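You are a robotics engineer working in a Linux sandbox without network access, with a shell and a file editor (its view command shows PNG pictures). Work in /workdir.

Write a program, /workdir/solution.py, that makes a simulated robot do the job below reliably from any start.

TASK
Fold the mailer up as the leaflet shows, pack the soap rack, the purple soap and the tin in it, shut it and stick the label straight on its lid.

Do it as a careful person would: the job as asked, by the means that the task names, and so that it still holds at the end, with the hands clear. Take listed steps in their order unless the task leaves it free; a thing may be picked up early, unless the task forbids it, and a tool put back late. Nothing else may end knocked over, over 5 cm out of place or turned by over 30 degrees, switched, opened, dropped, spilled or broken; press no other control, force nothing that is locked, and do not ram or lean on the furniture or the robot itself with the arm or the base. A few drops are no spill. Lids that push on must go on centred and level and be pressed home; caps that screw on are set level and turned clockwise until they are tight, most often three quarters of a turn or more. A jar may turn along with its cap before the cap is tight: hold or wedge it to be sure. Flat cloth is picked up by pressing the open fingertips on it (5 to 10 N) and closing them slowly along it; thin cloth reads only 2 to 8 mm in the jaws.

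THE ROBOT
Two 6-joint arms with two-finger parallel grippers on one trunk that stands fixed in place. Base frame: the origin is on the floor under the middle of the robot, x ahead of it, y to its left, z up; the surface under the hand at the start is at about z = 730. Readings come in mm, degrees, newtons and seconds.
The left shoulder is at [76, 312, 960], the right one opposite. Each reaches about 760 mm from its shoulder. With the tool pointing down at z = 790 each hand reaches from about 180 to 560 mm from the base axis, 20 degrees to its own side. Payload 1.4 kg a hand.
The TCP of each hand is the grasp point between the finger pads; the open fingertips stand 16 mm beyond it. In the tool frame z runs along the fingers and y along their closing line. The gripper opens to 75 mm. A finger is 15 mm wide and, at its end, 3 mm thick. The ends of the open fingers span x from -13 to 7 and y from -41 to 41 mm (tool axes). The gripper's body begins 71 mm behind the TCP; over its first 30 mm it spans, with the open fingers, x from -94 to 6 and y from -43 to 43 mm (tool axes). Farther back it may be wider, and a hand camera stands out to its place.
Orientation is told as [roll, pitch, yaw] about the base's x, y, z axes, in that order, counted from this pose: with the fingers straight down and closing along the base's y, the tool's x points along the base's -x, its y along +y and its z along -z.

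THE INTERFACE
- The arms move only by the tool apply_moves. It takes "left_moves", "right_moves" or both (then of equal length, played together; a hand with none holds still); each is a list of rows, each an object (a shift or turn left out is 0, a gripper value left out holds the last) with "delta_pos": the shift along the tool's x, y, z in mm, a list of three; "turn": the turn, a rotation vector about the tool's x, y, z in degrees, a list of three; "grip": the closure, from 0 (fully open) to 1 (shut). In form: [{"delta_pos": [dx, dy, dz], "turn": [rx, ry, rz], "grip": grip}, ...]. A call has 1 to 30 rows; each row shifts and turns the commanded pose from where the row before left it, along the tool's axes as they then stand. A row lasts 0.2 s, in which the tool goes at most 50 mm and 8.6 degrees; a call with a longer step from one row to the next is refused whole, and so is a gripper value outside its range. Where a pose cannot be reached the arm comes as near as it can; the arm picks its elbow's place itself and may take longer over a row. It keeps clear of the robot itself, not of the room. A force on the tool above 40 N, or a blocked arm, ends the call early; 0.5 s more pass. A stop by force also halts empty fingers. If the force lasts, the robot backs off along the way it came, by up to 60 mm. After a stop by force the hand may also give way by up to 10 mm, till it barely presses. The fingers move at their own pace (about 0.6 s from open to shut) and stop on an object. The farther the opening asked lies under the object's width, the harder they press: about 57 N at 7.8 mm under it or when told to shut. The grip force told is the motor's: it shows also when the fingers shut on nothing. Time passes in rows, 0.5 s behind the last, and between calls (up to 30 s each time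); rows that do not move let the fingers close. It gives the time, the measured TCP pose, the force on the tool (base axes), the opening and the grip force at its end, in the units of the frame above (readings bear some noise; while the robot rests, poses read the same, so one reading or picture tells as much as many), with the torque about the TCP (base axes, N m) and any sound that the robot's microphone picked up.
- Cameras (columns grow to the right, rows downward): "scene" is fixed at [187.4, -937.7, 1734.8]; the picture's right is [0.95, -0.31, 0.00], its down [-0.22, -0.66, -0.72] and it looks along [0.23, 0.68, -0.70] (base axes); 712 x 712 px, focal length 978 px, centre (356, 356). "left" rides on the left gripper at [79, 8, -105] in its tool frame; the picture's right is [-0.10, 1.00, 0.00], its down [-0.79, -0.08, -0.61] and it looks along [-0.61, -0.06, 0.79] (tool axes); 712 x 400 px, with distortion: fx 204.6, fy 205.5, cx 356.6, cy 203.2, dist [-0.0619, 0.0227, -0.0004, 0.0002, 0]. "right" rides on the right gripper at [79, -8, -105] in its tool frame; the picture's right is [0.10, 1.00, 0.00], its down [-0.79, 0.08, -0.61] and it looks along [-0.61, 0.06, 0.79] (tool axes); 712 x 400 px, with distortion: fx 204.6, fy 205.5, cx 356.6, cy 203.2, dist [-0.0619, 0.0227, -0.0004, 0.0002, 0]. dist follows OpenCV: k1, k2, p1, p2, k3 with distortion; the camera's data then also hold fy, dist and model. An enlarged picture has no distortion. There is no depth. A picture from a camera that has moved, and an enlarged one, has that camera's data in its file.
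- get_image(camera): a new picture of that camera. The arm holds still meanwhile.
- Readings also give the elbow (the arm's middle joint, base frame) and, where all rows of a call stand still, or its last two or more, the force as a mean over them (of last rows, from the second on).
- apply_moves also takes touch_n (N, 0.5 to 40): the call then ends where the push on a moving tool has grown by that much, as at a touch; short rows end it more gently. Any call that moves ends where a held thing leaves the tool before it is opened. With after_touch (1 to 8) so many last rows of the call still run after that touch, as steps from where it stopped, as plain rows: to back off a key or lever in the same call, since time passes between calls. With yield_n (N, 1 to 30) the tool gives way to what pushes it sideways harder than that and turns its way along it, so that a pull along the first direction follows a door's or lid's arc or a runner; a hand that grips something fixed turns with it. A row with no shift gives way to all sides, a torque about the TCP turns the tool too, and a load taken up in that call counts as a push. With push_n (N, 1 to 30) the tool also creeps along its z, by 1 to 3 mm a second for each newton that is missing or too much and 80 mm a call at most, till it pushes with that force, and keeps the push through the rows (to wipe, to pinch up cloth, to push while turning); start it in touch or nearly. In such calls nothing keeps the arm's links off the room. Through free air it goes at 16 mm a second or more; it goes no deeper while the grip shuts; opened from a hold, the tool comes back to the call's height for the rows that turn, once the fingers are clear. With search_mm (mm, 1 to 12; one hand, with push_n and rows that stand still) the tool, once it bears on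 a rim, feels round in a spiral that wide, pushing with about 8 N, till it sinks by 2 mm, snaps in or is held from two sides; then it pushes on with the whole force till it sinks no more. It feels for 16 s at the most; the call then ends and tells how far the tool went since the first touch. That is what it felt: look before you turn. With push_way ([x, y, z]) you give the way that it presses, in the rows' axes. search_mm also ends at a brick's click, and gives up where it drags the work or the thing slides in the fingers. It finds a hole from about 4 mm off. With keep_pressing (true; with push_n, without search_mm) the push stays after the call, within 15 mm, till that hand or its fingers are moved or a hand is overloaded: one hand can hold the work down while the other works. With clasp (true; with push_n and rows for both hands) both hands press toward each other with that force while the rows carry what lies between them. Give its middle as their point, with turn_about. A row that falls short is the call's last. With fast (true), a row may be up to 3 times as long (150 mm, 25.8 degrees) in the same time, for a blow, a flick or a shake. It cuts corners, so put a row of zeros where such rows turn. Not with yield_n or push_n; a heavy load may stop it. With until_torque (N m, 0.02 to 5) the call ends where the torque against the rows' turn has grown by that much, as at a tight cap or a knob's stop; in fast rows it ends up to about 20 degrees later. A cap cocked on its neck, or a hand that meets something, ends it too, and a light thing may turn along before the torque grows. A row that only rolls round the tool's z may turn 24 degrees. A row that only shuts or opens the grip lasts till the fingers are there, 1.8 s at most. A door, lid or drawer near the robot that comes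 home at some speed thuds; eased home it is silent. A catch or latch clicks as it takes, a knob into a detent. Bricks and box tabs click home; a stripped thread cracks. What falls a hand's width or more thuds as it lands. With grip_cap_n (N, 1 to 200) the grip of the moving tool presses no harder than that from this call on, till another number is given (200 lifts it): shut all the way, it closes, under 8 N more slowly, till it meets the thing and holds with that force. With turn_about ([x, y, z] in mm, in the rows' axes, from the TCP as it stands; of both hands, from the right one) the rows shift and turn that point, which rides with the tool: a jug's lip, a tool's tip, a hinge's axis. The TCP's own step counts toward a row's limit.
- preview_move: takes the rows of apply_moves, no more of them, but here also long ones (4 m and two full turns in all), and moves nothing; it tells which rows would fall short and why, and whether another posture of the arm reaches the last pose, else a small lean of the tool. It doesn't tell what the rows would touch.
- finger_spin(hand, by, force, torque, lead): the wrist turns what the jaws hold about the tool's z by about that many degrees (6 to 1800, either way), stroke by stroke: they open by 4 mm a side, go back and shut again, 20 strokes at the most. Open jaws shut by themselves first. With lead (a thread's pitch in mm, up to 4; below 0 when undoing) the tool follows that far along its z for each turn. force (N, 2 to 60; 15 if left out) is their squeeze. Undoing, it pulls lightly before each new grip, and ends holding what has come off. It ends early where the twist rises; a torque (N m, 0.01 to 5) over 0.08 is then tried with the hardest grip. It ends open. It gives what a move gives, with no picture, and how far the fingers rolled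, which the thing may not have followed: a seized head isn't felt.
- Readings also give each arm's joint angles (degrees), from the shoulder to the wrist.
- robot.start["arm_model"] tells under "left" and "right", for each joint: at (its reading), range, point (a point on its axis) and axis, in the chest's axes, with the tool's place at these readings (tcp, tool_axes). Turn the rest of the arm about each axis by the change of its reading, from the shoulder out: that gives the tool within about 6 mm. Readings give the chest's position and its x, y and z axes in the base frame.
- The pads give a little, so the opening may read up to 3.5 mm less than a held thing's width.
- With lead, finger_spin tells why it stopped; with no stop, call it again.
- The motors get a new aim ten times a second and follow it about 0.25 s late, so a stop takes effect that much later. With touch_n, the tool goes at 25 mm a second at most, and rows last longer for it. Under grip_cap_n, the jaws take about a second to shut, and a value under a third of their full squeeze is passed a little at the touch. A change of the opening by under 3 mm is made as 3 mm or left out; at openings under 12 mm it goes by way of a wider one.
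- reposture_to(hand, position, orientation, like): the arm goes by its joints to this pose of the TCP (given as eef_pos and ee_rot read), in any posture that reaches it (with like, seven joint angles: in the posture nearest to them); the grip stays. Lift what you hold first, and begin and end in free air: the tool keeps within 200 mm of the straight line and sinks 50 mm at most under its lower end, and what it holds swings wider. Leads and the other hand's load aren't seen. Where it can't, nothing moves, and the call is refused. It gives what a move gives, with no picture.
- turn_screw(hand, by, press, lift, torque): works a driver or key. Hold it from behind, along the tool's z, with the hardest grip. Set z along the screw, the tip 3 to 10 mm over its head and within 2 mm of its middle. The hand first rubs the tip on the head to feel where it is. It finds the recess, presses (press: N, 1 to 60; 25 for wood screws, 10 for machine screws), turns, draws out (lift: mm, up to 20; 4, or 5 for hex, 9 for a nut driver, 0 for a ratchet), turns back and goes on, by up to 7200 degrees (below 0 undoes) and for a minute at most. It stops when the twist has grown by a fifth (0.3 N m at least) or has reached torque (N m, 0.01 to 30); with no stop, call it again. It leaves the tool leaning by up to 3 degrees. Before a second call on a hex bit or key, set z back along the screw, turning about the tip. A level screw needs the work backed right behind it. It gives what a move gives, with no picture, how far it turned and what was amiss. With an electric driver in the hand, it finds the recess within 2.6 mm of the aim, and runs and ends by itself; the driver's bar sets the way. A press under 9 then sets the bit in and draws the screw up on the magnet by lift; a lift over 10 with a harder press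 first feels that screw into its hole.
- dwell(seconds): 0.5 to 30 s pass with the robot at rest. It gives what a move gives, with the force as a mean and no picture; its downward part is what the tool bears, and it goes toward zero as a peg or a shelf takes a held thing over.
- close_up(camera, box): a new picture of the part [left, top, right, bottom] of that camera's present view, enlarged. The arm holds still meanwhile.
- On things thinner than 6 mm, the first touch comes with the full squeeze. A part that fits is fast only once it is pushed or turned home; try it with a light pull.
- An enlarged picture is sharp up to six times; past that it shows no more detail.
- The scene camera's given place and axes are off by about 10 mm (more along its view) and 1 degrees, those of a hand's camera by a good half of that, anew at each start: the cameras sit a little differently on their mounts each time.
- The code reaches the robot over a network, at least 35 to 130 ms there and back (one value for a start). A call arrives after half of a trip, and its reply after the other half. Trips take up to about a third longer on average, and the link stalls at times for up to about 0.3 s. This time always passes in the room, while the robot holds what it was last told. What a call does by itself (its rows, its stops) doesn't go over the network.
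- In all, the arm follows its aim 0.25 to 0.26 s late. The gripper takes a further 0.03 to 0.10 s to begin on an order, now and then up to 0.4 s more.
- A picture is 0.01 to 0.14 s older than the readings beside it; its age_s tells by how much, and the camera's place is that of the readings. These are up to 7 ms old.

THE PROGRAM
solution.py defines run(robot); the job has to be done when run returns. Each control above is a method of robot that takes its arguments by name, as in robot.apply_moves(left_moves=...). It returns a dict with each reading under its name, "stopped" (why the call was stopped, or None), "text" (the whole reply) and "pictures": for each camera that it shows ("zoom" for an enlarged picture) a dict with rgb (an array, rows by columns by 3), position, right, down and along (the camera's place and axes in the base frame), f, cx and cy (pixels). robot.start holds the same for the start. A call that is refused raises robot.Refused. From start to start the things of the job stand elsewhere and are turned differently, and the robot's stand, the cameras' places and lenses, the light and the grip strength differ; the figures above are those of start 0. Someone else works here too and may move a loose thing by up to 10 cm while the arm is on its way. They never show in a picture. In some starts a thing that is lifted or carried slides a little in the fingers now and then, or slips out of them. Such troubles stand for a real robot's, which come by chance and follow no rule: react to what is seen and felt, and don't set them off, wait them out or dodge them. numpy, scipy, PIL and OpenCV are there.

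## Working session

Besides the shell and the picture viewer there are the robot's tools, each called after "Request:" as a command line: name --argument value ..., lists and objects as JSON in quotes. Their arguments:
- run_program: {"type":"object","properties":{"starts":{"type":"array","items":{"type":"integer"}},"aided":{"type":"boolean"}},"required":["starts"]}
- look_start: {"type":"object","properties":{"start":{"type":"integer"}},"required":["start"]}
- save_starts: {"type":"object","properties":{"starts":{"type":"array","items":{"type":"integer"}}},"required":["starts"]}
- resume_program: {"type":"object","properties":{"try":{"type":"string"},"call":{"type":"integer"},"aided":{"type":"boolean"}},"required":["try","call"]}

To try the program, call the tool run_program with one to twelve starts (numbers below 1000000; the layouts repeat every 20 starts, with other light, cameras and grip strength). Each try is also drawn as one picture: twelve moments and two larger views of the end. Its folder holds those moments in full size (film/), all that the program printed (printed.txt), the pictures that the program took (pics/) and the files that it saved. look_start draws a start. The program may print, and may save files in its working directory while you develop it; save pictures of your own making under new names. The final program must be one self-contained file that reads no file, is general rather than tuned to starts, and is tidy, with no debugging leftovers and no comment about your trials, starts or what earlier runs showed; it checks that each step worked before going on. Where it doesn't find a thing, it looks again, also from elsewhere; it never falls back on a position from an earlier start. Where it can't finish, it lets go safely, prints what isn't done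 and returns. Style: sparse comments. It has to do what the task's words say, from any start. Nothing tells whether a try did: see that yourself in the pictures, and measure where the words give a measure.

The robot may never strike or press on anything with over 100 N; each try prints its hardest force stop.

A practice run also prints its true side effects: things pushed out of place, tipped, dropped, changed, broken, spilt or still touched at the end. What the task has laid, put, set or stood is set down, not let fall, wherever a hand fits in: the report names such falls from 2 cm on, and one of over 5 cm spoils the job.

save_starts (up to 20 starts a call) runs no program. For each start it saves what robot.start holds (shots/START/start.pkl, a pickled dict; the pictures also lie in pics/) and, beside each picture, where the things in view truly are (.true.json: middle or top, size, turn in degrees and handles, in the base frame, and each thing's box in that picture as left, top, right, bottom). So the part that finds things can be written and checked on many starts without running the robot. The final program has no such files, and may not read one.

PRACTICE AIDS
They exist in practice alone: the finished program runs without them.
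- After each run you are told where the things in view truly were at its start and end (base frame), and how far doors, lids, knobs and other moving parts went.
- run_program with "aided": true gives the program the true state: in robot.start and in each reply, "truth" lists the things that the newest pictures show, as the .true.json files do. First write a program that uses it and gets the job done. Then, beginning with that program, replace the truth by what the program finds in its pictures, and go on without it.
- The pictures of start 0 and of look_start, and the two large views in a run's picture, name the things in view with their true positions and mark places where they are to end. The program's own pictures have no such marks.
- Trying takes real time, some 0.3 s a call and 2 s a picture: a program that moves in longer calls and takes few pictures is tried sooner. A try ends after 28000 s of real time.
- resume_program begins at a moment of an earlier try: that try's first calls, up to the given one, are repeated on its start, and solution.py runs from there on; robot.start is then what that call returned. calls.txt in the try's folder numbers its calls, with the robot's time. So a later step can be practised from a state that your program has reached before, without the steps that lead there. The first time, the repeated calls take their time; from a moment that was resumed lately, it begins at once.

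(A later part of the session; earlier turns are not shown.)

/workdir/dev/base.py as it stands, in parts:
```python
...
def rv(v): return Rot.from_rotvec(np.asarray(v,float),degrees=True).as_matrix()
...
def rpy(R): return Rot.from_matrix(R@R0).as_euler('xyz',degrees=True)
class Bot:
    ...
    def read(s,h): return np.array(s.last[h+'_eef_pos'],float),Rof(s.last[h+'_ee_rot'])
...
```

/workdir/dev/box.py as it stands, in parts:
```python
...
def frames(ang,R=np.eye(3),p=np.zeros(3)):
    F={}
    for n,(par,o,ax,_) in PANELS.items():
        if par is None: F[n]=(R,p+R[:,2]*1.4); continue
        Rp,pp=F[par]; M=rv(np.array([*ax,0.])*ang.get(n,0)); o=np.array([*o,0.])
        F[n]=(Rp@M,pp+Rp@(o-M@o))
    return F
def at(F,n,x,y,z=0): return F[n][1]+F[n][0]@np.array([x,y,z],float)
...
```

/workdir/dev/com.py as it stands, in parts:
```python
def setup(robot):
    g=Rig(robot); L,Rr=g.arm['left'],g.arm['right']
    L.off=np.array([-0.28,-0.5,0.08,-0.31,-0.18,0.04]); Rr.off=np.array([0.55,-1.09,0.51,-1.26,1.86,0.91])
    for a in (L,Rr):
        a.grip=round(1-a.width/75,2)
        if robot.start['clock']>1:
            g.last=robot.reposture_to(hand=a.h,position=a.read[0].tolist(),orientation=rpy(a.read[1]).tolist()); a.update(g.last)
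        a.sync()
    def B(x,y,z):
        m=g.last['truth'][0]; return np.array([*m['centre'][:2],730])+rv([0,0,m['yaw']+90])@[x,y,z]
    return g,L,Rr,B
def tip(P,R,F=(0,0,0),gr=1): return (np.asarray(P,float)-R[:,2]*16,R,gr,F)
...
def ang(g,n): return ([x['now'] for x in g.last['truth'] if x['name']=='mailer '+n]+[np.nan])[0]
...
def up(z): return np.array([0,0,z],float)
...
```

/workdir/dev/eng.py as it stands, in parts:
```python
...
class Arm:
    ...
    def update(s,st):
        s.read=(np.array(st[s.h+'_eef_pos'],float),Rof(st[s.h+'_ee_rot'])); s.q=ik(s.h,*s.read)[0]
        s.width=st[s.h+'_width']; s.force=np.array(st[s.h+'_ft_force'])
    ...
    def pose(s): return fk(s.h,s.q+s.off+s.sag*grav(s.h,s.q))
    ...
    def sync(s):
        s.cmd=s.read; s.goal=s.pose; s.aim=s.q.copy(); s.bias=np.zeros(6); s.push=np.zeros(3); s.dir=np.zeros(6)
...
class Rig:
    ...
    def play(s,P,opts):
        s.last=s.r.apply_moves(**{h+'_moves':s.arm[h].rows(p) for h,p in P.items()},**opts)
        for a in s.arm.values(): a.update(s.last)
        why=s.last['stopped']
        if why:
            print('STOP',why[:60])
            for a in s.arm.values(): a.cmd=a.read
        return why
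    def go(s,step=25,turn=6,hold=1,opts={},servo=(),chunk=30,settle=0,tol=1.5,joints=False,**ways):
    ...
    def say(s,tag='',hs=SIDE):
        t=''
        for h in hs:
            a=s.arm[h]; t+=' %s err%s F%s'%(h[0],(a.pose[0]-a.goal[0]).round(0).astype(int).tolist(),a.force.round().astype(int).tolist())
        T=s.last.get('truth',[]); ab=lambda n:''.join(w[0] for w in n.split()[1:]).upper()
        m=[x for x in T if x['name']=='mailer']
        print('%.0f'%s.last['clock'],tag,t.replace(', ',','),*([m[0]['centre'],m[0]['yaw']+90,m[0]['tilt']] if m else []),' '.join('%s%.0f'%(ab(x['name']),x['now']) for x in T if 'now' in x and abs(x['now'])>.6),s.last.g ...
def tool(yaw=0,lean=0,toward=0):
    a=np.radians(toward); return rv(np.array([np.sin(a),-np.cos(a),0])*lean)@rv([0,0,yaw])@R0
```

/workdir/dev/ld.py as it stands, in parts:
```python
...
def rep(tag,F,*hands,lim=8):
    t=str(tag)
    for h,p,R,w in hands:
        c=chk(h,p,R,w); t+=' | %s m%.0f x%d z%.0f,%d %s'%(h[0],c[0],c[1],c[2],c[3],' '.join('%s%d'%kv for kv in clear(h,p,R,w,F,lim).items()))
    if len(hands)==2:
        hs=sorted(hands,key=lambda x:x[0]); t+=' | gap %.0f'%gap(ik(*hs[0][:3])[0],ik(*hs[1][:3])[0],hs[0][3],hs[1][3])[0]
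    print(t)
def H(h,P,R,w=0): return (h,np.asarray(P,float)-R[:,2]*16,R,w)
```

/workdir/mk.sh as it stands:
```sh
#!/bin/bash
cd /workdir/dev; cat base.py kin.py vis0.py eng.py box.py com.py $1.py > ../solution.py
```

Request:
resume_program --try "028_start1" --call 305 --aided true

```text
start 1: the program ran to its end; ended at 691 s after 16 calls; force stops 0; side effects: sp box front is still touched; picture: runs/029_start1/film.png
truly, at the start (base frame, mm): mailer middle [452.0, -55.0, 731.0], turned -89.0 degrees; soap rack middle [564.0, 272.0, 750.0], turned -83.0 degrees; mailer inside top [456.0, -55.0, 733.0], turned -89.0 degrees; purple soap middle [397.0, 243.0, 750.0], turned -76.0 degrees; tin middle [480.0, 258.0, 750.0], turned -90.0 degrees; label middle [453.0, -390.0, 806.0], turned -90.0 degrees; mailer right front ear middle [375.0, -157.0, 731.0], turned to -0.0 degrees (shut 90.0, open 0.0); mailer front wall middle [372.0, -57.0, 731.0], turned to -0.0 degrees (shut 90.0, open 0.0); mailer right outer wall middle [454.0, -173.0, 731.0], turned to -0.0 degrees (shut 90.0, open 0.0); mailer right wall top middle [455.0, -211.0, 731.0], turned to -0.0 degrees (shut 90.0, open 0.0); mailer left front ear middle [371.0, 43.0, 731.0], turned to -0.0 degrees (shut 90.0, open 0.0); mailer right inner wall middle [456.0, -248.0, 731.0], turned to -0.0 degrees (shut 90.0, open 0.0); mailer right back ear middle [532.0, -154.0, 731.0], turned to 0.0 degrees (shut 90.0, open 0.0); mailer back wall middle [532.0, -54.0, 731.0], turned to -0.0 degrees (shut 90.0, open 0.0); mailer left outer wall middle [449.0, 63.0, 731.0], turned to -0.0 degrees (shut 90.0, open 0.0); mailer left wall top middle [449.0, 100.0, 731.0], turned to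 0.0 degrees (shut 90.0, open 0.0)
truly, at the end (base frame, mm): mailer middle [409.0, -70.0, 732.0], turned -91.0 degrees; soap rack middle [564.0, 273.0, 750.0], turned -83.0 degrees; mailer inside top [413.0, -70.0, 733.0], turned -91.0 degrees; purple soap middle [397.0, 244.0, 750.0], turned -76.0 degrees; tin middle [480.0, 258.0, 750.0], turned -90.0 degrees; mailer right front ear middle [360.0, -169.0, 764.0], turned to -1.4 degrees (shut 90.0, open 0.0); mailer front wall middle [362.0, -69.0, 766.0], turned to 86.4 degrees (shut 90.0, open 0.0); mailer left inner wall middle [411.0, 22.0, 800.0], turned to 60.0 degrees (shut 90.0, open 0.0); mailer left wall top middle [411.0, 56.0, 789.0], turned to 54.9 degrees (shut 90.0, open 0.0); mailer left front ear middle [383.0, 13.0, 766.0], turned to 83.0 degrees (shut 90.0, open 0.0); mailer right outer wall middle [407.0, -188.0, 732.0], turned to 0.7 degrees (shut 90.0, open 0.0); mailer left lid wing middle [501.0, 26.0, 834.0], turned to 1.8 degrees (shut 90.0, open 0.0); mailer left back ear middle [451.0, 13.0, 769.0], turned to 78.5 degrees (shut 90.0, open 0.0); mailer left outer wall middle [411.0, 35.0, 758.0], turned to 51.0 degrees (shut 90.0, open 0.0); mailer right back ear middle [466.0, -170.0, 762.0], turned to -1.1 degrees (shut 90.0, open 0.0); mailer back wall middle [468.0, -71.0, 764.0], turned to 67.4 degrees (shut 90.0, open 0.0)
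truly, parts that move: mailer right front ear turns from 90 (shut) to 0 (open) degrees: -0 at the start, -1.4 to -0 on the way, -1.4 at the end; mailer front wall turns from 90 (shut) to 0 (open) degrees: -0 at the start, -0 to 88.1 on the way, 86.4 at the end; mailer right outer wall turns from 90 (shut) to 0 (open) degrees: -0 at the start, -0 to 3 on the way, 0.7 at the end; mailer right wall top turns from 90 (shut) to 0 (open) degrees: -0 at the start, -0 to 2.7 on the way, 1.2 at the end; mailer left front ear turns from 90 (shut) to 0 (open) degrees: -0 at the start, -0 to 90.2 on the way, 83 at the end; mailer right inner wall turns from 90 (shut) to 0 (open) degrees: -0 at the start, -0 to 0.5 on the way, 0.5 at the end; mailer right back ear turns from 90 (shut) to 0 (open) degrees: 0 at the start, -1.1 to 0 on the way, -1.1 at the end; mailer back wall turns from 90 (shut) to 0 (open) degrees: -0 at the start, -0 to 88.5 on the way, 67.4 at the end
675 start  l err[0,0,0] F[1,1,0] r err[-2,-2,-2] F[1,-1,13] [409.0, -70.0, 732.0] -1.0 0 LWT98 LIW40 LOW89 LFE89 LBE89 RFE-1 FW86 BW67 LLW2 
33.1 [ 5.57234308 70.35732808 45.33193314]
676 (48, 45)  l err[6,-3,6] F[-4,5,2] [409.0, -70.0, 732.0] -1.0 0 LWT92 LIW34 LOW88 LBE88 LFE89 RFE-1 FW86 BW67 LLW2 
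   w 42.3 0.0
678 (46, 28)  l err[6,-5,6] F[-6,5,2] [409.0, -70.0, 732.0] -1.0 0 LIW40 LOW89 LWT98 LFE89 LBE89 RFE-1 FW86 BW67 LLW2 
   w 45.2 0.5
679 (46, 16)  l err[5,-6,6] F[-5,5,2] [409.0, -70.0, 732.0] -1.0 0 LIW47 LOW89 LFE89 LWT98 LBE89 RFE-1 FW86 BW67 LLW2 
   w 45.2 0.3
681 (58, 15)  l err[5,-6,5] F[-4,4,2] [409.0, -70.0, 732.0] -1.0 0 LIW58 LOW89 LFE89 LWT98 LBE89 RFE-1 FW86 BW67 LLW2 
   w 32.2 0.6
STOP stopped in row 3 (left hand): the held thing left the tool; 
684 (66, 15)  l err[7,-3,6] F[2,-2,0] [409.0, -70.0, 731.0] -1.0 0 LIW80 LOW89 LFE89 LWT86 LBE89 RFE-1 FW86 BW67 ROW1 LLW2 
   w 22.3 1.9
STOP stopped in row 3 (left hand): the held thing left the tool; 
687 (73, 16)  l err[6,-2,5] F[3,-3,-1] [409.0, -70.0, 731.0] -1.0 0 LOW90 LIW105 LFE89 LWT71 LBE89 RFE-1 FW86 BW67 ROW1 LLW2 
   w 12.8 3.6
688 (80, 17)  l err[7,-1,4] F[4,-5,1] [409.0, -70.0, 732.0] -1.0 0 LOW90 LIW112 LFE89 LWT68 LBE89 RFE-1 FW86 ROW1 BW67 LLW2 
   w 8.4 54.8
690 open  [409.0, -70.0, 732.0] -1.0 0 LOW89 LIW96 LFE89 LWT72 LBE89 RFE-1 FW86 ROW1 BW67 LLW2 
691 out  [409.0, -70.0, 732.0] -1.0 0 RFE-1 FW86 LIW60 LWT55 LFE83 LLW2 ROW1 LBE78 LOW51 RBE-1 
: 2.3
right_gripper_force: 54.8
right_joint angles: [17.1, 23.8, 0.0, 132.2, 4.7, 47.9, -66.3]
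right_elbow: [181.1, -263.0, 1201.0]
left joints allow a turn about the tool's z of: [160.0, -80.0]
chest position: [-0.2, 0.0, 960.0]
chest axes: [[1.0, 0.0, 0.0002], [0.0, 1.0, 0.0], [-0.0002, 0.0, 1.0]]
```

```bash
cd /workdir; tail -17 runs/029_start1/calls.txt | tr '\n' ';'; ls runs/029_start1/pics
```

```text
305 672.1 s apply_moves;306 672.9 s reposture_to;307 673.7 s reposture_to;308 675.1 s apply_moves;309 676.5 s apply_moves;310 678.0 s apply_moves;311 679.4 s apply_moves;312 680.6 s apply_moves;313 682.2 s apply_moves;314 683.9 s apply_moves;315 685.5 s apply_moves;316 686.6 s apply_moves;317 687.8 s apply_moves;318 687.8 s get_image;319 689.8 s apply_moves;320 691.4 s apply_moves;321 691.5 s get_image;371_left.json
371_left.png
374_scene.json
374_scene.png
```

View /workdir/runs/029_start1/pics/371_left.png

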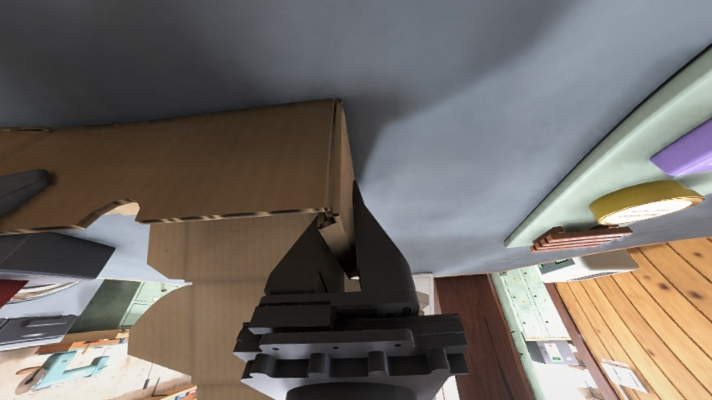

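```bash
cd /workdir; cat > dev/e26.py <<'EOF'
def wall_pose(Ry,O,s,Y,z,w,lam,mu,X=0):
    """inner fingertip at (Y,z), jaws w apart"""
    R=Ry@rv([0,-mu,0])@tool(0,lam,-90*s); P=O+Ry@[X,s*Y,z]+R[:,1]*s*w/2
    return tip(P,R,gr=1-w/75)
def run(robot):
    g,L,Rr,B=setup(robot); Rr.grip=1
    Ry,O=pose(g); g.go(right=[(*Rr.goal,1,(0,0,-10))]); g.say('start')
    W=lambda *a,**k:wall_pose(Ry,O,1,*a,**k)
    g.go(hold=5,opts=dict(grip_cap_n=6),left=[W(81,17,0,0,20)]); g.say('cap',['left']); print('   w',L.width,g.last['left_gripper_force'])
    for f in (8,16,24):
        g.go(hold=2,left=[(*W(81,15,0,0,20),(0,0,-f))]); g.say(f,['left']); print('   w',L.width,g.last['left_gripper_force'])
    g.go(hold=3,left=[W(76,17,14,0,20)]); g.say('open',[])
    g.go(hold=3,left=[W(64,17,32,0,20)]); g.say('open',[])
    g.go(left=[W(64,110,32,0,20)]); g.say('out',[])
    robot.get_image(camera='scene')
EOF
./mk.sh e26
```

```text
(no output)
```

Request:
resume_program --try "029_start1" --call 316 --aided true

```text
start 1: the program ran to its end; ended at 699 s after 11 calls; force stops 0; side effects: sp box front is still touched; picture: runs/030_start1/film.png
truly, at the start (base frame, mm): mailer middle [452.0, -55.0, 731.0], turned -89.0 degrees; soap rack middle [564.0, 272.0, 750.0], turned -83.0 degrees; mailer inside top [456.0, -55.0, 733.0], turned -89.0 degrees; purple soap middle [397.0, 243.0, 750.0], turned -76.0 degrees; tin middle [480.0, 258.0, 750.0], turned -90.0 degrees; label middle [453.0, -390.0, 806.0], turned -90.0 degrees; mailer right front ear middle [375.0, -157.0, 731.0], turned to -0.0 degrees (shut 90.0, open 0.0); mailer front wall middle [372.0, -57.0, 731.0], turned to -0.0 degrees (shut 90.0, open 0.0); mailer right outer wall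 middle [454.0, -173.0, 731.0], turned to -0.0 degrees (shut 90.0, open 0.0); mailer right wall top middle [455.0, -211.0, 731.0], turned to -0.0 degrees (shut 90.0, open 0.0); mailer left front ear middle [371.0, 43.0, 731.0], turned to -0.0 degrees (shut 90.0, open 0.0); mailer right inner wall middle [456.0, -248.0, 731.0], turned to -0.0 degrees (shut 90.0, open 0.0); mailer right back ear middle [532.0, -154.0, 731.0], turned to 0.0 degrees (shut 90.0, open 0.0); mailer back wall middle [532.0, -54.0, 731.0], turned to -0.0 degrees (shut 90.0, open 0.0); mailer left outer wall middle [449.0, 63.0, 731.0], turned to -0.0 degrees (shut 90.0, open 0.0); mailer left wall top middle [449.0, 100.0, 731.0], turned to 0.0 degrees (shut 90.0, open 0.0)
truly, at the end (base frame, mm): mailer middle [409.0, -70.0, 732.0], turned -91.0 degrees; soap rack middle [564.0, 273.0, 750.0], turned -83.0 degrees; mailer inside top [413.0, -70.0, 733.0], turned -91.0 degrees; purple soap middle [397.0, 244.0, 750.0], turned -76.0 degrees; tin middle [480.0, 258.0, 750.0], turned -90.0 degrees; mailer right front ear middle [359.0, -169.0, 764.0], turned to -1.4 degrees (shut 90.0, open 0.0); mailer left wall top middle [411.0, 10.0, 802.0], turned to 69.6 degrees (shut 90.0, open 0.0); mailer front wall middle [362.0, -69.0, 766.0], turned to 86.4 degrees (shut 90.0, open 0.0); mailer left inner wall middle [411.0, 6.0, 769.0], turned to 109.1 degrees (shut 90.0, open 0.0); mailer left outer wall middle [411.0, 13.0, 766.0], turned to 89.8 degrees (shut 90.0, open 0.0); mailer left front ear middle [383.0, 11.0, 766.0], turned to 89.4 degrees (shut 90.0, open 0.0); mailer left back ear middle [450.0, 9.0, 769.0], turned to 89.3 degrees (shut 90.0, open 0.0); mailer right outer wall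 middle [407.0, -188.0, 732.0], turned to 0.7 degrees (shut 90.0, open 0.0); mailer left lid wing middle [501.0, 25.0, 834.0], turned to 1.8 degrees (shut 90.0, open 0.0); mailer right back ear middle [466.0, -171.0, 762.0], turned to -1.1 degrees (shut 90.0, open 0.0); mailer back wall middle [468.0, -71.0, 763.0], turned to 67.3 degrees (shut 90.0, open 0.0)
truly, parts that move: mailer right front ear turns from 90 (shut) to 0 (open) degrees: -0 at the start, -1.4 to -0 on the way, -1.4 at the end; mailer front wall turns from 90 (shut) to 0 (open) degrees: -0 at the start, -0 to 86.4 on the way, 86.4 at the end; mailer right outer wall turns from 90 (shut) to 0 (open) degrees: -0 at the start, -0 to 0.9 on the way, 0.7 at the end; mailer right wall top turns from 90 (shut) to 0 (open) degrees: -0 at the start, -0 to -0 on the way, -0 at the end; mailer left front ear turns from 90 (shut) to 0 (open) degrees: -0 at the start, -0 to 89.4 on the way, 89.4 at the end; mailer right inner wall turns from 90 (shut) to 0 (open) degrees: -0 at the start, -0 to -0 on the way, -0 at the end; mailer right back ear turns from 90 (shut) to 0 (open) degrees: 0 at the start, -1.1 to 0 on the way, -1.1 at the end; mailer back wall turns from 90 (shut) to 0 (open) degrees: -0 at the start, -0 to 67.3 on the way, 67.3 at the end
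690 start  l err[0,0,0] F[1,1,0] r err[-2,-1,-2] F[2,-1,13] [409.0, -70.0, 731.0] -1.0 0 LOW90 LIW105 LFE89 LWT71 LBE89 RFE-1 FW86 BW67 ROW1 LLW2 
691 cap  l err[5,-3,3] F[1,0,4] [409.0, -70.0, 731.0] -1.0 0 LOW90 LIW110 LFE89 LWT70 LBE89 RFE-1 FW86 ROW1 BW67 LLW2 
   w 9.3 7.8
692 8  l err[5,-3,5] F[1,0,5] [409.0, -70.0, 731.0] -1.0 0 LOW90 LIW110 LFE89 LWT70 LBE89 RFE-1 FW86 ROW1 BW67 LLW2 
   w 9.3 7.5
694 16  l err[5,-3,5] F[1,0,5] [409.0, -70.0, 731.0] -1.0 0 LOW90 LIW110 LFE89 LWT70 LBE89 RFE-1 FW86 ROW1 BW67 LLW2 
   w 9.3 7.5
695 24  l err[5,-3,5] F[2,0,5] [409.0, -70.0, 731.0] -1.0 0 LOW90 LIW110 LFE89 LWT70 LBE89 RFE-1 FW86 ROW1 BW67 LLW2 
   w 9.3 7.5
696 open  [409.0, -70.0, 732.0] -1.0 0 LOW90 LIW109 LFE89 LWT70 LBE89 RFE-1 FW86 ROW1 BW67 LLW2 
698 open  [409.0, -70.0, 732.0] -1.0 0 LOW90 LIW109 LFE89 LWT70 LBE89 RFE-1 FW86 ROW1 BW67 LLW2 
699 out  [409.0, -70.0, 732.0] -1.0 0 RFE-1 LWT70 FW86 LIW109 LOW90 LFE89 LBE89 ROW1 LLW2 RBE-1
```

```bash
cd /workdir; tail -12 runs/030_start1/calls.txt | tr '\n' ';'; python3 - <<'EOF'
import re
s=open('dev/eng.py').read()
s=s.replace("        why=s.last['stopped']\n","        why=s.last['stopped']\n        for l in s.last['text'].split('\\n'):\n            if 'click' in l or 'sound' in l or 'thud' in l or 'heard' in l: print('SOUND %.0f'%s.last['clock'],l[:100])\n")
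open('dev/eng.py','w').write(s)
EOF
cat > dev/e27.py <<'EOF'
def wall_pose(Ry,O,s,Y,z,w,lam,mu,X=0,F=(0,0,0)):
    """inner fingertip at (Y,z), jaws w apart"""
    R=Ry@rv([0,-mu,0])@tool(0,lam,-90*s); P=O+Ry@[X,s*Y,z]+R[:,1]*s*w/2
    return tip(P,R,F,gr=1-w/75)
def run(robot):
    g,L,Rr,B=setup(robot); Rr.grip=1
    Ry,O=pose(g); g.go(right=[(*Rr.goal,1,(0,0,-10))]); g.say('start'); print([k for k in g.last if 'left' not in k and 'right' not in k])
    W=lambda *a,**k:wall_pose(Ry,O,1,*a,**k)
    g.go(hold=5,opts=dict(grip_cap_n=6),left=[W(81,17,0,0,20)]); g.say('cap',['left']); print('   w',L.width,g.last['left_gripper_force'])
    for f in (8,16,24):
        g.go(hold=2,left=[W(81,15,0,0,20,F=(0,0,-f))]); g.say(f,['left']); print('   w',L.width,g.last['left_gripper_force'])
    g.go(hold=3,left=[W(76,17,14,0,20)]); g.say('open',[])
    g.go(left=[W(64,17,32,0,20),W(64,110,32,0,20)]); g.say('out',[])
    g.go(servo=['left'],settle=3,left=[W(78,85,0,0,0)])
    for f in (0,10,20,30):
        g.go(step=5,hold=2,left=[W(78,73,0,0,0,F=(0,0,-f))]); g.say(f,['left'])
    g.go(left=[W(78,110,0,0,0)]); g.say('out',[])
    robot.get_image(camera='scene')
EOF
./mk.sh e27
```

```text
316 686.6 s apply_moves;317 687.4 s reposture_to;318 688.2 s reposture_to;319 689.5 s apply_moves;320 691.3 s apply_moves;321 692.5 s apply_moves;322 693.6 s apply_moves;323 694.8 s apply_moves;324 696.1 s apply_moves;325 697.5 s apply_moves;326 699.1 s apply_moves;327 699.1 s get_image;
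```

Request:
resume_program --try "029_start1" --call 316 --aided true

```text
start 1: the program ran to its end; ended at 710 s after 16 calls; force stops 0; side effects: sp box front is still touched; picture: runs/031_start1/film.png
truly, at the start (base frame, mm): mailer middle [452.0, -55.0, 731.0], turned -89.0 degrees; soap rack middle [564.0, 272.0, 750.0], turned -83.0 degrees; mailer inside top [456.0, -55.0, 733.0], turned -89.0 degrees; purple soap middle [397.0, 243.0, 750.0], turned -76.0 degrees; tin middle [480.0, 258.0, 750.0], turned -90.0 degrees; label middle [453.0, -390.0, 806.0], turned -90.0 degrees; mailer right front ear middle [375.0, -157.0, 731.0], turned to -0.0 degrees (shut 90.0, open 0.0); mailer front wall middle [372.0, -57.0, 731.0], turned to -0.0 degrees (shut 90.0, open 0.0); mailer right outer wall middle [454.0, -173.0, 731.0], turned to -0.0 degrees (shut 90.0, open 0.0); mailer right wall top middle [455.0, -211.0, 731.0], turned to -0.0 degrees (shut 90.0, open 0.0); mailer left front ear middle [371.0, 43.0, 731.0], turned to -0.0 degrees (shut 90.0, open 0.0); mailer right inner wall middle [456.0, -248.0, 731.0], turned to -0.0 degrees (shut 90.0, open 0.0); mailer right back ear middle [532.0, -154.0, 731.0], turned to 0.0 degrees (shut 90.0, open 0.0); mailer back wall middle [532.0, -54.0, 731.0], turned to -0.0 degrees (shut 90.0, open 0.0); mailer left outer wall middle [449.0, 63.0, 731.0], turned to -0.0 degrees (shut 90.0, open 0.0); mailer left wall top middle [449.0, 100.0, 731.0], turned to 0.0 degrees (shut 90.0, open 0.0)
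truly, at the end (base frame, mm): mailer middle [409.0, -69.0, 732.0], turned -91.0 degrees; soap rack middle [564.0, 273.0, 750.0], turned -83.0 degrees; mailer inside top [413.0, -69.0, 733.0], turned -91.0 degrees; purple soap middle [397.0, 244.0, 750.0], turned -76.0 degrees; tin middle [480.0, 258.0, 750.0], turned -90.0 degrees; mailer right front ear middle [359.0, -169.0, 764.0], turned to -1.4 degrees (shut 90.0, open 0.0); mailer front wall middle [361.0, -69.0, 766.0], turned to 87.0 degrees (shut 90.0, open 0.0); mailer left wall top middle [410.0, 11.0, 800.0], turned to 94.3 degrees (shut 90.0, open 0.0); mailer left inner wall middle [410.0, 7.0, 767.0], turned to 85.1 degrees (shut 90.0, open 0.0); mailer left outer wall middle [410.0, 14.0, 766.0], turned to 89.6 degrees (shut 90.0, open 0.0); mailer left lid wing middle [500.0, 26.0, 834.0], turned to 1.8 degrees (shut 90.0, open 0.0); mailer right outer wall middle [407.0, -187.0, 732.0], turned to 0.7 degrees (shut 90.0, open 0.0); mailer left back ear middle [449.0, 10.0, 770.0], turned to 89.2 degrees (shut 90.0, open 0.0); mailer left front ear middle [382.0, 11.0, 765.0], turned to 89.3 degrees (shut 90.0, open 0.0); mailer right back ear middle [466.0, -170.0, 762.0], turned to -1.1 degrees (shut 90.0, open 0.0); mailer lid middle [499.0, -71.0, 835.0], turned to -3.1 degrees (shut 90.0, open 0.0)
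truly, parts that move: mailer right front ear turns from 90 (shut) to 0 (open) degrees: -0 at the start, -1.4 to -0 on the way, -1.4 at the end; mailer front wall turns from 90 (shut) to 0 (open) degrees: -0 at the start, -0 to 87.2 on the way, 87 at the end; mailer right outer wall turns from 90 (shut) to 0 (open) degrees: -0 at the start, -0 to 0.9 on the way, 0.7 at the end; mailer right wall top turns from 90 (shut) to 0 (open) degrees: -0 at the start, -0 to -0 on the way, -0 at the end; mailer left front ear turns from 90 (shut) to 0 (open) degrees: -0 at the start, -0 to 89.4 on the way, 89.3 at the end; mailer right inner wall turns from 90 (shut) to 0 (open) degrees: -0 at the start, -0 to -0 on the way, -0 at the end; mailer right back ear turns from 90 (shut) to 0 (open) degrees: 0 at the start, -1.1 to 0 on the way, -1.1 at the end; mailer back wall turns from 90 (shut) to 0 (open) degrees: -0 at the start, -0 to 67.4 on the way, 67.4 at the end
690 start  l err[0,0,0] F[1,1,0] r err[-2,-2,-2] F[0,-1,12] [409.0, -70.0, 731.0] -1.0 0 LOW90 LIW105 LFE89 LWT71 LBE89 RFE-1 FW86 BW67 ROW1 LLW2 
['stopped', 'text', 'clock', 'chest position', 'chest axes', 'truth', 'pictures']
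691 cap  l err[5,-3,3] F[4,-2,4] [409.0, -70.0, 731.0] -1.0 0 LOW90 LIW110 LFE89 LWT70 LBE89 RFE-1 FW86 ROW1 BW67 LLW2 
   w 9.3 7.2
693 8  l err[3,-3,3] F[0,0,11] [409.0, -70.0, 731.0] -1.0 0 LOW90 LIW102 LFE89 LWT78 LBE89 RFE-1 FW86 ROW1 BW67 LLW2 
   w 9.3 8.4
SOUND 694 heard: click
694 16  l err[-3,-1,-12] F[4,-3,14] [409.0, -69.0, 731.0] -1.0 0 LOW90 LIW98 LFE89 LBE89 RFE-1 LWT82 FW87 BW67 RBE-1 
   w 9.3 4.1
696 24  l err[-6,1,-15] F[2,-1,20] [409.0, -69.0, 731.0] -1.0 0 LOW90 LIW98 LFE89 LBE89 RFE-1 LWT82 FW87 BW67 RBE-1 
   w 9.3 4.1
698 open  [409.0, -69.0, 732.0] -1.0 0 LIW98 LOW90 LFE89 LBE89 LWT82 RFE-1 FW87 BW67 LLW2 
700 out  [409.0, -69.0, 732.0] -1.0 0 RFE-1 LWT82 FW87 LIW98 LOW90 LLW2 LFE89 LBE89 RBE-1 
703 0  l err[2,-3,0] F[1,0,3] [409.0, -69.0, 732.0] -1.0 1 LWT82 RFE-1 LIW98 LOW90 FW87 LBE89 LFE89 LLW2 BW67 
705 10  l err[2,-1,-6] F[0,-1,12] [409.0, -69.0, 731.0] -1.0 0 LWT89 LIW91 RFE-1 LOW90 FW87 LFE89 LBE89 LLW2 BW67 
706 20  l err[1,-2,-8] F[-2,1,20] [409.0, -69.0, 731.0] -1.0 0 LWT95 LIW86 LOW90 RFE-1 FW87 LFE89 LBE89 LLW2 ROW1 BW67 
708 30  l err[-1,0,-14] F[-3,0,29] [409.0, -69.0, 731.0] -1.0 0 LWT95 LIW86 LOW90 RFE-1 FW87 LFE89 LBE89 LLW2 ROW1 BW67 
710 out  [409.0, -69.0, 732.0] -1.0 0 RFE-1 FW87 LWT94 LIW85 LOW90 LLW2 ROW1 LBE89 LFE89 RBE-1
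```

```bash
cd /workdir
python3 - <<'EOF'
s=open('dev/com.py').read()
s=s.replace("""            g.last=robot.reposture_to(hand=a.h,position=a.read[0].tolist(),orientation=rpy(a.read[1]).tolist()); a.update(g.last)
        a.sync()""","""            c=a.read; g.last=robot.reposture_to(hand=a.h,position=a.read[0].tolist(),orientation=rpy(a.read[1]).tolist()); a.update(g.last); a.sync(); a.cmd=c
        else: a.sync()""")
s+='''
def wall_pose(Ry,O,s,Y,z,w,lam,mu,X=0,F=(0,0,0)):
    """inner fingertip at (Y,z), jaws w apart"""
    R=Ry@rv([0,-mu,0])@tool(0,lam,-90*s); P=O+Ry@[X,s*Y,z]+R[:,1]*s*w/2
    return tip(P,R,F,gr=1-w/75)
'''
open('dev/com.py','w').write(s)
EOF
cat > dev/t.py <<'EOF'
exec(open('/workdir/dev/ld.py').read())
Ry,O=np.eye(3),np.array([400,40,730.])
A={'FW':87,'BW':80,'LOW':90,'LWT':90,'LIW':90,'LFE':90,'LBE':90}
hl=wall_pose(Ry,O,1,75,28,9.5,0,20)
for n,w in (('RFE','FW'),('RBE','BW')):
  for T in (tool(-72,35,90),):
    for e in (-25,30,90,120,145):
        s=1 if n=='RBE' else -1
        F=frames({**A,n:e},Ry,O); P=at(F,n,s*(45.5+15),-114,-4)
        rep((n,e),F,('left',hl[0],hl[1],9.5),H('right',P,T))
EOF
python3 dev/t.py
```

```text
('RFE', -25) | l m60 x256 z26,113 L0 LOW-17 LWT1 LIW0 LLW0 | r m25 x286 z13,56 RFE-8 | gap 167
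('RFE', 30) | l m60 x256 z26,113 L0 LOW-17 LWT1 LIW0 LLW0 | r m27 x318 z15,58 RFE0 | gap 160
('RFE', 90) | l m60 x256 z26,113 L0 LOW-17 LWT1 LIW0 LLW0 | r m23 x338 z16,59 RFE-4 | gap 128
('RFE', 120) | l m60 x256 z26,113 L0 LOW-17 LWT1 LIW0 LLW0 | r m20 x336 z16,59 RFE-4 | gap 114
('RFE', 145) | l m60 x256 z26,113 L0 LOW-17 LWT1 LIW0 LLW0 | r m18 x327 z15,59 FW5 RFE-4 | gap 108
('RBE', -25) | l m60 x256 z26,113 L0 LOW-17 LWT1 LIW0 LLW0 | r m31 x416 z11,54 RBE-7 | gap 131
('RBE', 30) | l m60 x256 z26,113 L0 LOW-17 LWT1 LIW0 LLW0 | r m30 x385 z16,60 RBE-4 | gap 136
('RBE', 90) | l m60 x256 z26,113 L0 LOW-17 LWT1 LIW0 LLW0 | r m25 x365 z20,63 RBE-4 RLW5 | gap 116
('RBE', 120) | l m60 x256 z26,113 L0 LOW-17 LWT1 LIW0 LLW0 | r m22 x368 z20,63 RBE-2 RLW0 | gap 101
('RBE', 145) | l m60 x256 z26,113 L0 LOW-17 LWT1 LIW0 LLW0 | r m21 x376 z18,61 RBE0 RLW-12 | gap 88
```

```bash
cd /workdir; cat > dev/e28.py <<'EOF'
def run(robot):
    g,L,Rr,B=setup(robot); Rr.grip=1
    Ry,O=pose(g); MU=28
    W=lambda *a,**k:wall_pose(Ry,O,1,*a,**k)
    g.go(opts=dict(grip_cap_n=200),left=[W(66,100,28,0,MU)]); g.go(step=12,servo=['left'],settle=2,left=[W(66,35,28,0,MU)])
    g.go(hold=4,left=[(*W(75,35,9.5,0,MU)[:2],1)]); g.say('grab'); print(L.width)
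    p,R=Rr.goal; g.go(hold=3,right=[(p,R,.5)]); g.go(right=[(p-R[:,2]*50,R,.5),(p-R[:,2]*50+[0,-50,60],R,1)])
    Ry,O=np.eye(3),np.array([400,40,730.])
    g.go(step=12,left=[(L.goal[0]+up(10),L.goal[1],1),(*W(75,45,9.5,0,MU)[:2],1),(*W(75,35,9.5,0,MU)[:2],1,(0,0,-8))]); g.say('moved')
    T=tool(-72,35,90); Ry,O=pose(g)
    for n,w in (('RFE','FW'),('RBE','BW')):
        s=1 if n=='RBE' else -1
        def P(e,r=34): F=frames({w:82,n:e},Ry,O); return tip(at(F,n,s*(45.5+15),-80-r,-4),T)
        e0=-25 if s<0 else -35
        g.go(joints=s<0,right=[tip(P(e0)[0]+T[:,2]*16+[0,-50,70],T)]); g.go(right=[P(e0)])
        for a,b in ((e0,30),(30,100),(100,148)):
            g.go(step=8,hold=0,chunk=3,settle=2,servo=['right'],right=[P(e) for e in np.linspace(a,b,int((b-a)/12)+1)[1:]]); g.say(n+str(b),['right'])
        robot.dwell(seconds=4)
        g.go(step=10,right=[P(120),P(100),P(80),tip(P(80)[0]+T[:,2]*16+[0,-50,50],T)]); g.say('rest',[])
    robot.get_image(camera='scene')
EOF
./mk.sh e28; tail -3 runs/031_start1/calls.txt
```

```text
330 707.8 s apply_moves
331 710.2 s apply_moves
332 710.3 s get_image
```

Request:
resume_program --try "031_start1" --call 331 --aided true

```text
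start 1: the program ran to its end; ended at 779 s after 47 calls; force stops 0; side effects: sp box left side is still touched; sp box left inner is still touched; picture: runs/032_start1/film.png
truly, at the start (base frame, mm): mailer middle [452.0, -55.0, 731.0], turned -89.0 degrees; soap rack middle [564.0, 272.0, 750.0], turned -83.0 degrees; mailer inside top [456.0, -55.0, 733.0], turned -89.0 degrees; purple soap middle [397.0, 243.0, 750.0], turned -76.0 degrees; tin middle [480.0, 258.0, 750.0], turned -90.0 degrees; label middle [453.0, -390.0, 806.0], turned -90.0 degrees; mailer right front ear middle [375.0, -157.0, 731.0], turned to -0.0 degrees (shut 90.0, open 0.0); mailer front wall middle [372.0, -57.0, 731.0], turned to -0.0 degrees (shut 90.0, open 0.0); mailer right outer wall middle [454.0, -173.0, 731.0], turned to -0.0 degrees (shut 90.0, open 0.0); mailer right wall top middle [455.0, -211.0, 731.0], turned to -0.0 degrees (shut 90.0, open 0.0); mailer left front ear middle [371.0, 43.0, 731.0], turned to -0.0 degrees (shut 90.0, open 0.0); mailer right inner wall middle [456.0, -248.0, 731.0], turned to -0.0 degrees (shut 90.0, open 0.0); mailer right back ear middle [532.0, -154.0, 731.0], turned to 0.0 degrees (shut 90.0, open 0.0); mailer back wall middle [532.0, -54.0, 731.0], turned to -0.0 degrees (shut 90.0, open 0.0); mailer left outer wall middle [449.0, 63.0, 731.0], turned to -0.0 degrees (shut 90.0, open 0.0); mailer left wall top middle [449.0, 100.0, 731.0], turned to 0.0 degrees (shut 90.0, open 0.0)
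truly, at the end (base frame, mm): mailer middle [395.0, 45.0, 732.0], turned -90.0 degrees; soap rack middle [564.0, 273.0, 750.0], turned -83.0 degrees; mailer inside top [399.0, 45.0, 733.0], turned -90.0 degrees; purple soap middle [397.0, 244.0, 750.0], turned -76.0 degrees; tin middle [480.0, 258.0, 750.0], turned -90.0 degrees; label middle [453.0, -390.0, 806.0], turned -90.0 degrees; mailer left inner wall middle [395.0, 122.0, 766.0], turned to 85.5 degrees (shut 90.0, open 0.0); mailer left outer wall middle [395.0, 128.0, 766.0], turned to 90.0 degrees (shut 90.0, open 0.0); mailer left wall top middle [395.0, 125.0, 800.0], turned to 95.0 degrees (shut 90.0, open 0.0); mailer left front ear middle [369.0, 125.0, 765.0], turned to 89.4 degrees (shut 90.0, open 0.0); mailer left back ear middle [435.0, 125.0, 769.0], turned to 89.4 degrees (shut 90.0, open 0.0); mailer right wall top middle [394.0, -111.0, 733.0], turned to 1.1 degrees (shut 90.0, open 0.0); mailer right back ear middle [448.0, -55.0, 764.0], turned to 13.2 degrees (shut 90.0, open 0.0); mailer right outer wall middle [394.0, -73.0, 732.0], turned to 0.6 degrees (shut 90.0, open 0.0); mailer front wall middle [348.0, 45.0, 766.0], turned to 88.5 degrees (shut 90.0, open 0.0); mailer right inner wall middle [394.0, -148.0, 734.0], turned to 1.1 degrees (shut 90.0, open 0.0)
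truly, parts that move: mailer right front ear turns from 90 (shut) to 0 (open) degrees: -0 at the start, -1.4 to 159 on the way, 93.3 at the end; mailer front wall turns from 90 (shut) to 0 (open) degrees: -0 at the start, -0 to 88.5 on the way, 88.5 at the end; mailer right outer wall turns from 90 (shut) to 0 (open) degrees: -0 at the start, -0 to 0.9 on the way, 0.6 at the end; mailer right wall top turns from 90 (shut) to 0 (open) degrees: -0 at the start, -0 to 1.1 on the way, 1.1 at the end; mailer left front ear turns from 90 (shut) to 0 (open) degrees: -0 at the start, -0 to 89.6 on the way, 89.4 at the end; mailer right inner wall turns from 90 (shut) to 0 (open) degrees: -0 at the start, -0 to 1.1 on the way, 1.1 at the end; mailer right back ear turns from 90 (shut) to 0 (open) degrees: 0 at the start, -1.9 to 41.6 on the way, 13.2 at the end; mailer back wall turns from 90 (shut) to 0 (open) degrees: -0 at the start, -0 to 67.4 on the way, 67.4 at the end
719 grab  l err[-1,-1,0] F[-6,7,1] r err[0,0,0] F[-1,0,1] [408.0, -69.0, 732.0] -1.0 0 LIW86 LOW90 LWT95 LFE89 LBE89 RFE-1 FW87 ROW1 BW67 LLW2 
8.7
726 moved  l err[-11,4,-1] F[-2,-1,13] r err[1,0,1] F[-1,1,-2] [390.0, 43.0, 733.0] 1.0 1 LIW86 LOW90 LWT95 LFE90 LBE90 FW88 BW67 LLW2 L-3 
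738 RFE30  r err[-1,0,-2] F[3,0,-2] [391.0, 43.0, 732.0] 1.0 1 LIW85 LOW90 LWT95 RFE19 LFE89 ROW1 LBE89 FW88 RBE-1 BW67 
743 RFE100  r err[-1,0,0] F[-4,-2,3] [395.0, 44.0, 732.0] 0.0 0 LIW85 LOW90 RFE100 LWT95 LFE89 ROW1 LBE89 RBE-1 FW88 BW67 
747 RFE148  r err[1,0,1] F[0,0,2] [395.0, 44.0, 732.0] 0.0 0 RFE158 LIW85 LOW90 LWT95 LFE89 LBE89 ROW1 FW88 RBE-1 BW67 
755 rest  [395.0, 44.0, 732.0] 0.0 0 LIW85 LOW90 LWT95 LFE89 LBE89 RFE93 ROW1 FW88 BW67 RBE-1 
762 RBE30  r err[-3,0,1] F[-4,-2,2] [394.0, 45.0, 732.0] -1.0 0 LIW85 LOW90 LWT95 LFE90 RBE42 ROW1 LBE90 RFE93 FW88 RLW1 
767 RBE100  r err[-2,-1,-1] F[-3,-2,1] [394.0, 45.0, 732.0] -1.0 0 LIW85 LOW90 LWT95 LFE90 RFE93 ROW1 RBE19 LBE90 FW88 BW67 
771 RBE148  r err[1,0,0] F[5,0,-3] [395.0, 45.0, 732.0] 0.0 0 LIW85 LOW90 LWT95 LFE89 LBE89 RBE4 RFE93 ROW1 BW67 FW88 
779 rest  [395.0, 45.0, 732.0] 0.0 0 LIW86 LOW90 LWT95 LFE89 LBE89 RBE13 FW88 RFE93 RLW1
```

```bash
cd /workdir; cat > dev/e29.py <<'EOF'
def run(robot):
    g,L,Rr,B=setup(robot); Rr.grip=1; L.grip=1
    g.go(left=[(*L.goal,1,(0,0,-10))])
    Ry,O=pose(g); T=tool(-60,60,100)
    def P(b): F=frames({'BW':b},Ry,O); return tip(at(F,'BW',45.5+45,-62,-9),T)
    p=P(55)[0]+T[:,2]*16
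    g.go(right=[tip(p+[-30,-130,60],T),tip(p+[0,-110,20],T),tip(p+[0,-60,0],T),P(55)])
    for b in (70,78,86,94,102):
        g.go(step=4,chunk=3,settle=2,servo=['right'],right=[P(b)]); g.say(b); print('   BW',ang(g,'back wall'))
    g.go(step=6,right=[P(70),P(55)]); g.say('rest'); print('   BW',ang(g,'back wall'))
    robot.get_image(camera='scene')
EOF
./mk.sh e29; tail -2 runs/032_start1/calls.txt
cat > dev/t.py <<'EOF'
exec(open('/workdir/dev/ld.py').read())
Ry,O=np.eye(3),np.array([395,45,730.])
A={'FW':87,'BW':80,'LOW':90,'LWT':90,'LIW':90,'LFE':90,'LBE':90,'RFE':90,'RBE':13}
for T in (tool(-60,60,100),tool(-72,60,110),tool(-90,60,100),tool(-40,60,110)):
  for b in (67,90):
    F=frames({**A,'BW':b},Ry,O); rep(b,F,H('right',at(F,'BW',45.5+45,-62,-9),T))
EOF
python3 dev/t.py
```

```text
377 779.0 s apply_moves
378 779.0 s get_image
67 | r m28 x429 z-13,31 BW-3 L8 RBE-5 RLW3
90 | r m28 x412 z-6,39 BW2 RBE2
67 | r m29 x451 z-7,29 BW0 RBE0 RLW4
90 | r m28 x434 z-0,36 BW5 RBE7 RLW8
67 | r m11 x429 z-10,30 BW-3 RBE-4 RIW0 RLW4
90 | r m10 x412 z-3,37 BW4 RBE4 RWT6 RIW-1 RLW2
67 | r m17 x433 z-12,34 BW0 L8 RBE0 RLW6
90 | r m28 x416 z-5,41 BW2 RBE4
```

```bash
cd /workdir; sed -i 's/T=tool(-60,60,100)/T=tool(-65,48,112)/' dev/e29.py; ./mk.sh e29
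```

```text
(no output)
```

Request:
resume_program --try "032_start1" --call 377 --aided true

```text
start 1: the program ran to its end; ended at 802 s after 22 calls; force stops 0; side effects: sp box left side is still touched; sp box left inner is still touched; picture: runs/033_start1/film.png
truly, at the start (base frame, mm): mailer middle [452.0, -55.0, 731.0], turned -89.0 degrees; soap rack middle [564.0, 272.0, 750.0], turned -83.0 degrees; mailer inside top [456.0, -55.0, 733.0], turned -89.0 degrees; purple soap middle [397.0, 243.0, 750.0], turned -76.0 degrees; tin middle [480.0, 258.0, 750.0], turned -90.0 degrees; label middle [453.0, -390.0, 806.0], turned -90.0 degrees; mailer right front ear middle [375.0, -157.0, 731.0], turned to -0.0 degrees (shut 90.0, open 0.0); mailer front wall middle [372.0, -57.0, 731.0], turned to -0.0 degrees (shut 90.0, open 0.0); mailer right outer wall middle [454.0, -173.0, 731.0], turned to -0.0 degrees (shut 90.0, open 0.0); mailer right wall top middle [455.0, -211.0, 731.0], turned to -0.0 degrees (shut 90.0, open 0.0); mailer left front ear middle [371.0, 43.0, 731.0], turned to -0.0 degrees (shut 90.0, open 0.0); mailer right inner wall middle [456.0, -248.0, 731.0], turned to -0.0 degrees (shut 90.0, open 0.0); mailer right back ear middle [532.0, -154.0, 731.0], turned to 0.0 degrees (shut 90.0, open 0.0); mailer back wall middle [532.0, -54.0, 731.0], turned to -0.0 degrees (shut 90.0, open 0.0); mailer left outer wall middle [449.0, 63.0, 731.0], turned to -0.0 degrees (shut 90.0, open 0.0); mailer left wall top middle [449.0, 100.0, 731.0], turned to 0.0 degrees (shut 90.0, open 0.0)
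truly, at the end (base frame, mm): mailer middle [391.0, 44.0, 732.0], turned -92.0 degrees; soap rack middle [564.0, 273.0, 750.0], turned -83.0 degrees; mailer inside top [395.0, 44.0, 734.0], turned -92.0 degrees; purple soap middle [397.0, 244.0, 750.0], turned -76.0 degrees; tin middle [480.0, 258.0, 750.0], turned -90.0 degrees; label middle [453.0, -390.0, 806.0], turned -90.0 degrees; mailer left inner wall middle [394.0, 121.0, 767.0], turned to 87.2 degrees (shut 90.0, open 0.0); mailer left outer wall middle [394.0, 128.0, 766.0], turned to 89.9 degrees (shut 90.0, open 0.0); mailer left wall top middle [394.0, 125.0, 800.0], turned to 93.3 degrees (shut 90.0, open 0.0); mailer left front ear middle [368.0, 125.0, 765.0], turned to 89.4 degrees (shut 90.0, open 0.0); mailer left back ear middle [427.0, 124.0, 768.0], turned to 89.4 degrees (shut 90.0, open 0.0); mailer right back ear middle [435.0, -56.0, 766.0], turned to 18.0 degrees (shut 90.0, open 0.0); mailer right lid wing middle [459.0, -54.0, 842.0], turned to 1.4 degrees (shut 90.0, open 0.0); mailer back wall middle [445.0, 43.0, 766.0], turned to 77.4 degrees (shut 90.0, open 0.0); mailer front wall middle [345.0, 46.0, 766.0], turned to 88.5 degrees (shut 90.0, open 0.0); mailer lid middle [463.0, 43.0, 842.0], turned to -1.5 degrees (shut 90.0, open 0.0)
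truly, parts that move: mailer right front ear turns from 90 (shut) to 0 (open) degrees: -0 at the start, -1.4 to 159 on the way, 93.3 at the end; mailer front wall turns from 90 (shut) to 0 (open) degrees: -0 at the start, -0 to 88.5 on the way, 88.5 at the end; mailer right outer wall turns from 90 (shut) to 0 (open) degrees: -0 at the start, -0 to 0.9 on the way, 0.4 at the end; mailer right wall top turns from 90 (shut) to 0 (open) degrees: -0 at the start, -0 to 1.1 on the way, 1.1 at the end; mailer left front ear turns from 90 (shut) to 0 (open) degrees: -0 at the start, -0 to 89.9 on the way, 89.4 at the end; mailer right inner wall turns from 90 (shut) to 0 (open) degrees: -0 at the start, -0 to 1.2 on the way, 1.1 at the end; mailer right back ear turns from 90 (shut) to 0 (open) degrees: 0 at the start, -1.9 to 41.6 on the way, 18 at the end; mailer back wall turns from 90 (shut) to 0 (open) degrees: -0 at the start, -0 to 77.4 on the way, 77.4 at the end
789 70  l err[-2,0,-2] F[-1,1,13] r err[-1,-1,-2] F[1,-1,-6] [395.0, 45.0, 733.0] 0.0 1 LIW86 LOW90 LWT95 LFE90 RBE18 LBE90 RLW6 BW68 FW88 
   BW 68.0
792 78  l err[-2,0,-2] F[-3,1,14] r err[0,-1,-3] F[-6,-1,-3] [394.0, 45.0, 733.0] 0.0 1 LIW86 LOW90 LWT95 LFE90 RBE18 LBE90 RLW5 BW70 FW88 
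   BW 70.5
794 86  l err[-2,0,-2] F[-2,3,16] r err[1,-1,-1] F[11,0,-9] [394.0, 44.0, 734.0] -1.0 2 LIW86 LOW90 LWT95 LFE90 RBE18 LBE90 RLW1 BW75 FW88 
   BW 74.6
797 94  l err[-3,0,-2] F[-2,2,15] r err[1,-2,-1] F[6,-1,-6] [392.0, 44.0, 734.0] -2.0 2 LIW86 LOW90 LWT95 LFE90 RBE18 LBE90 RLW1 BW77 FW88 
   BW 77.1
800 102  l err[-3,0,-2] F[-1,3,14] r err[3,-2,0] F[-3,-5,-3] [390.0, 44.0, 735.0] -3.0 2 LIW86 LOW90 LWT95 LFE90 RBE18 LBE90 RLW1 BW77 FW88 
   BW 77.2
802 rest  l err[-3,0,-2] F[0,0,13] r err[-1,-1,-1] F[-11,0,2] [391.0, 44.0, 732.0] -2.0 1 LIW87 LOW90 LWT93 LFE89 LBE89 RBE18 RLW1 BW77 FW88 L-2 
   BW 77.4
```

```bash
cd /workdir
cat > dev/e30.py <<'EOF'
def run(robot):
    g,L,Rr,B=setup(robot); EDGE=273
    T=tool(0,8,0); a,b=B(62,185,0),B(62,-185,0)
    g.go(left=[tip(a+[0,0,80],T),tip(a+[0,0,15],T)],right=[tip(b+[0,0,80],T),tip(b+[0,0,15],T)])
    g.go(step=4,left=[tip(a,T,(0,0,-4))],right=[tip(b,T,(0,0,-4))])
    a[0]=b[0]=EDGE+42+45
    g.go(step=10,left=[tip(a,T,(0,0,-4))],right=[tip(b,T,(0,0,-4))])
    g.go(left=[tip(a+[5,0,50],T)],right=[tip(b+[5,0,50],T)])
    TL=tool(85,35,-90); TR=tool(90,10,180); P=B(-25,40,3); W=B(-98,-45,2.8); piv=B(-45.5,-45,0)
    g.go(left=[tip(P+up(40),TL),tip(P,TL),tip(P,TL,(0,0,-15))],right=[tip(W+up(50),TR),tip(W+up(10),TR)])
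    out=[]
    for A in (35,60):
        g.go(step=5,hold=10,right=[tip(piv+rv([0,-x,0])@(W-piv),TR) for x in np.linspace(0,A,6)]); robot.dwell(seconds=3); g.go(right=[(*Rr.goal,1)]); m=ang(g,'front wall'); t=g.last['truth'][0]['tilt']
        g.go(step=8,hold=5,right=[tip(W+up(15),TR)]); out.append((m,ang(g,'front wall'),t))
    print(out)
EOF
./mk.sh e30
```

```text
(no output)
```

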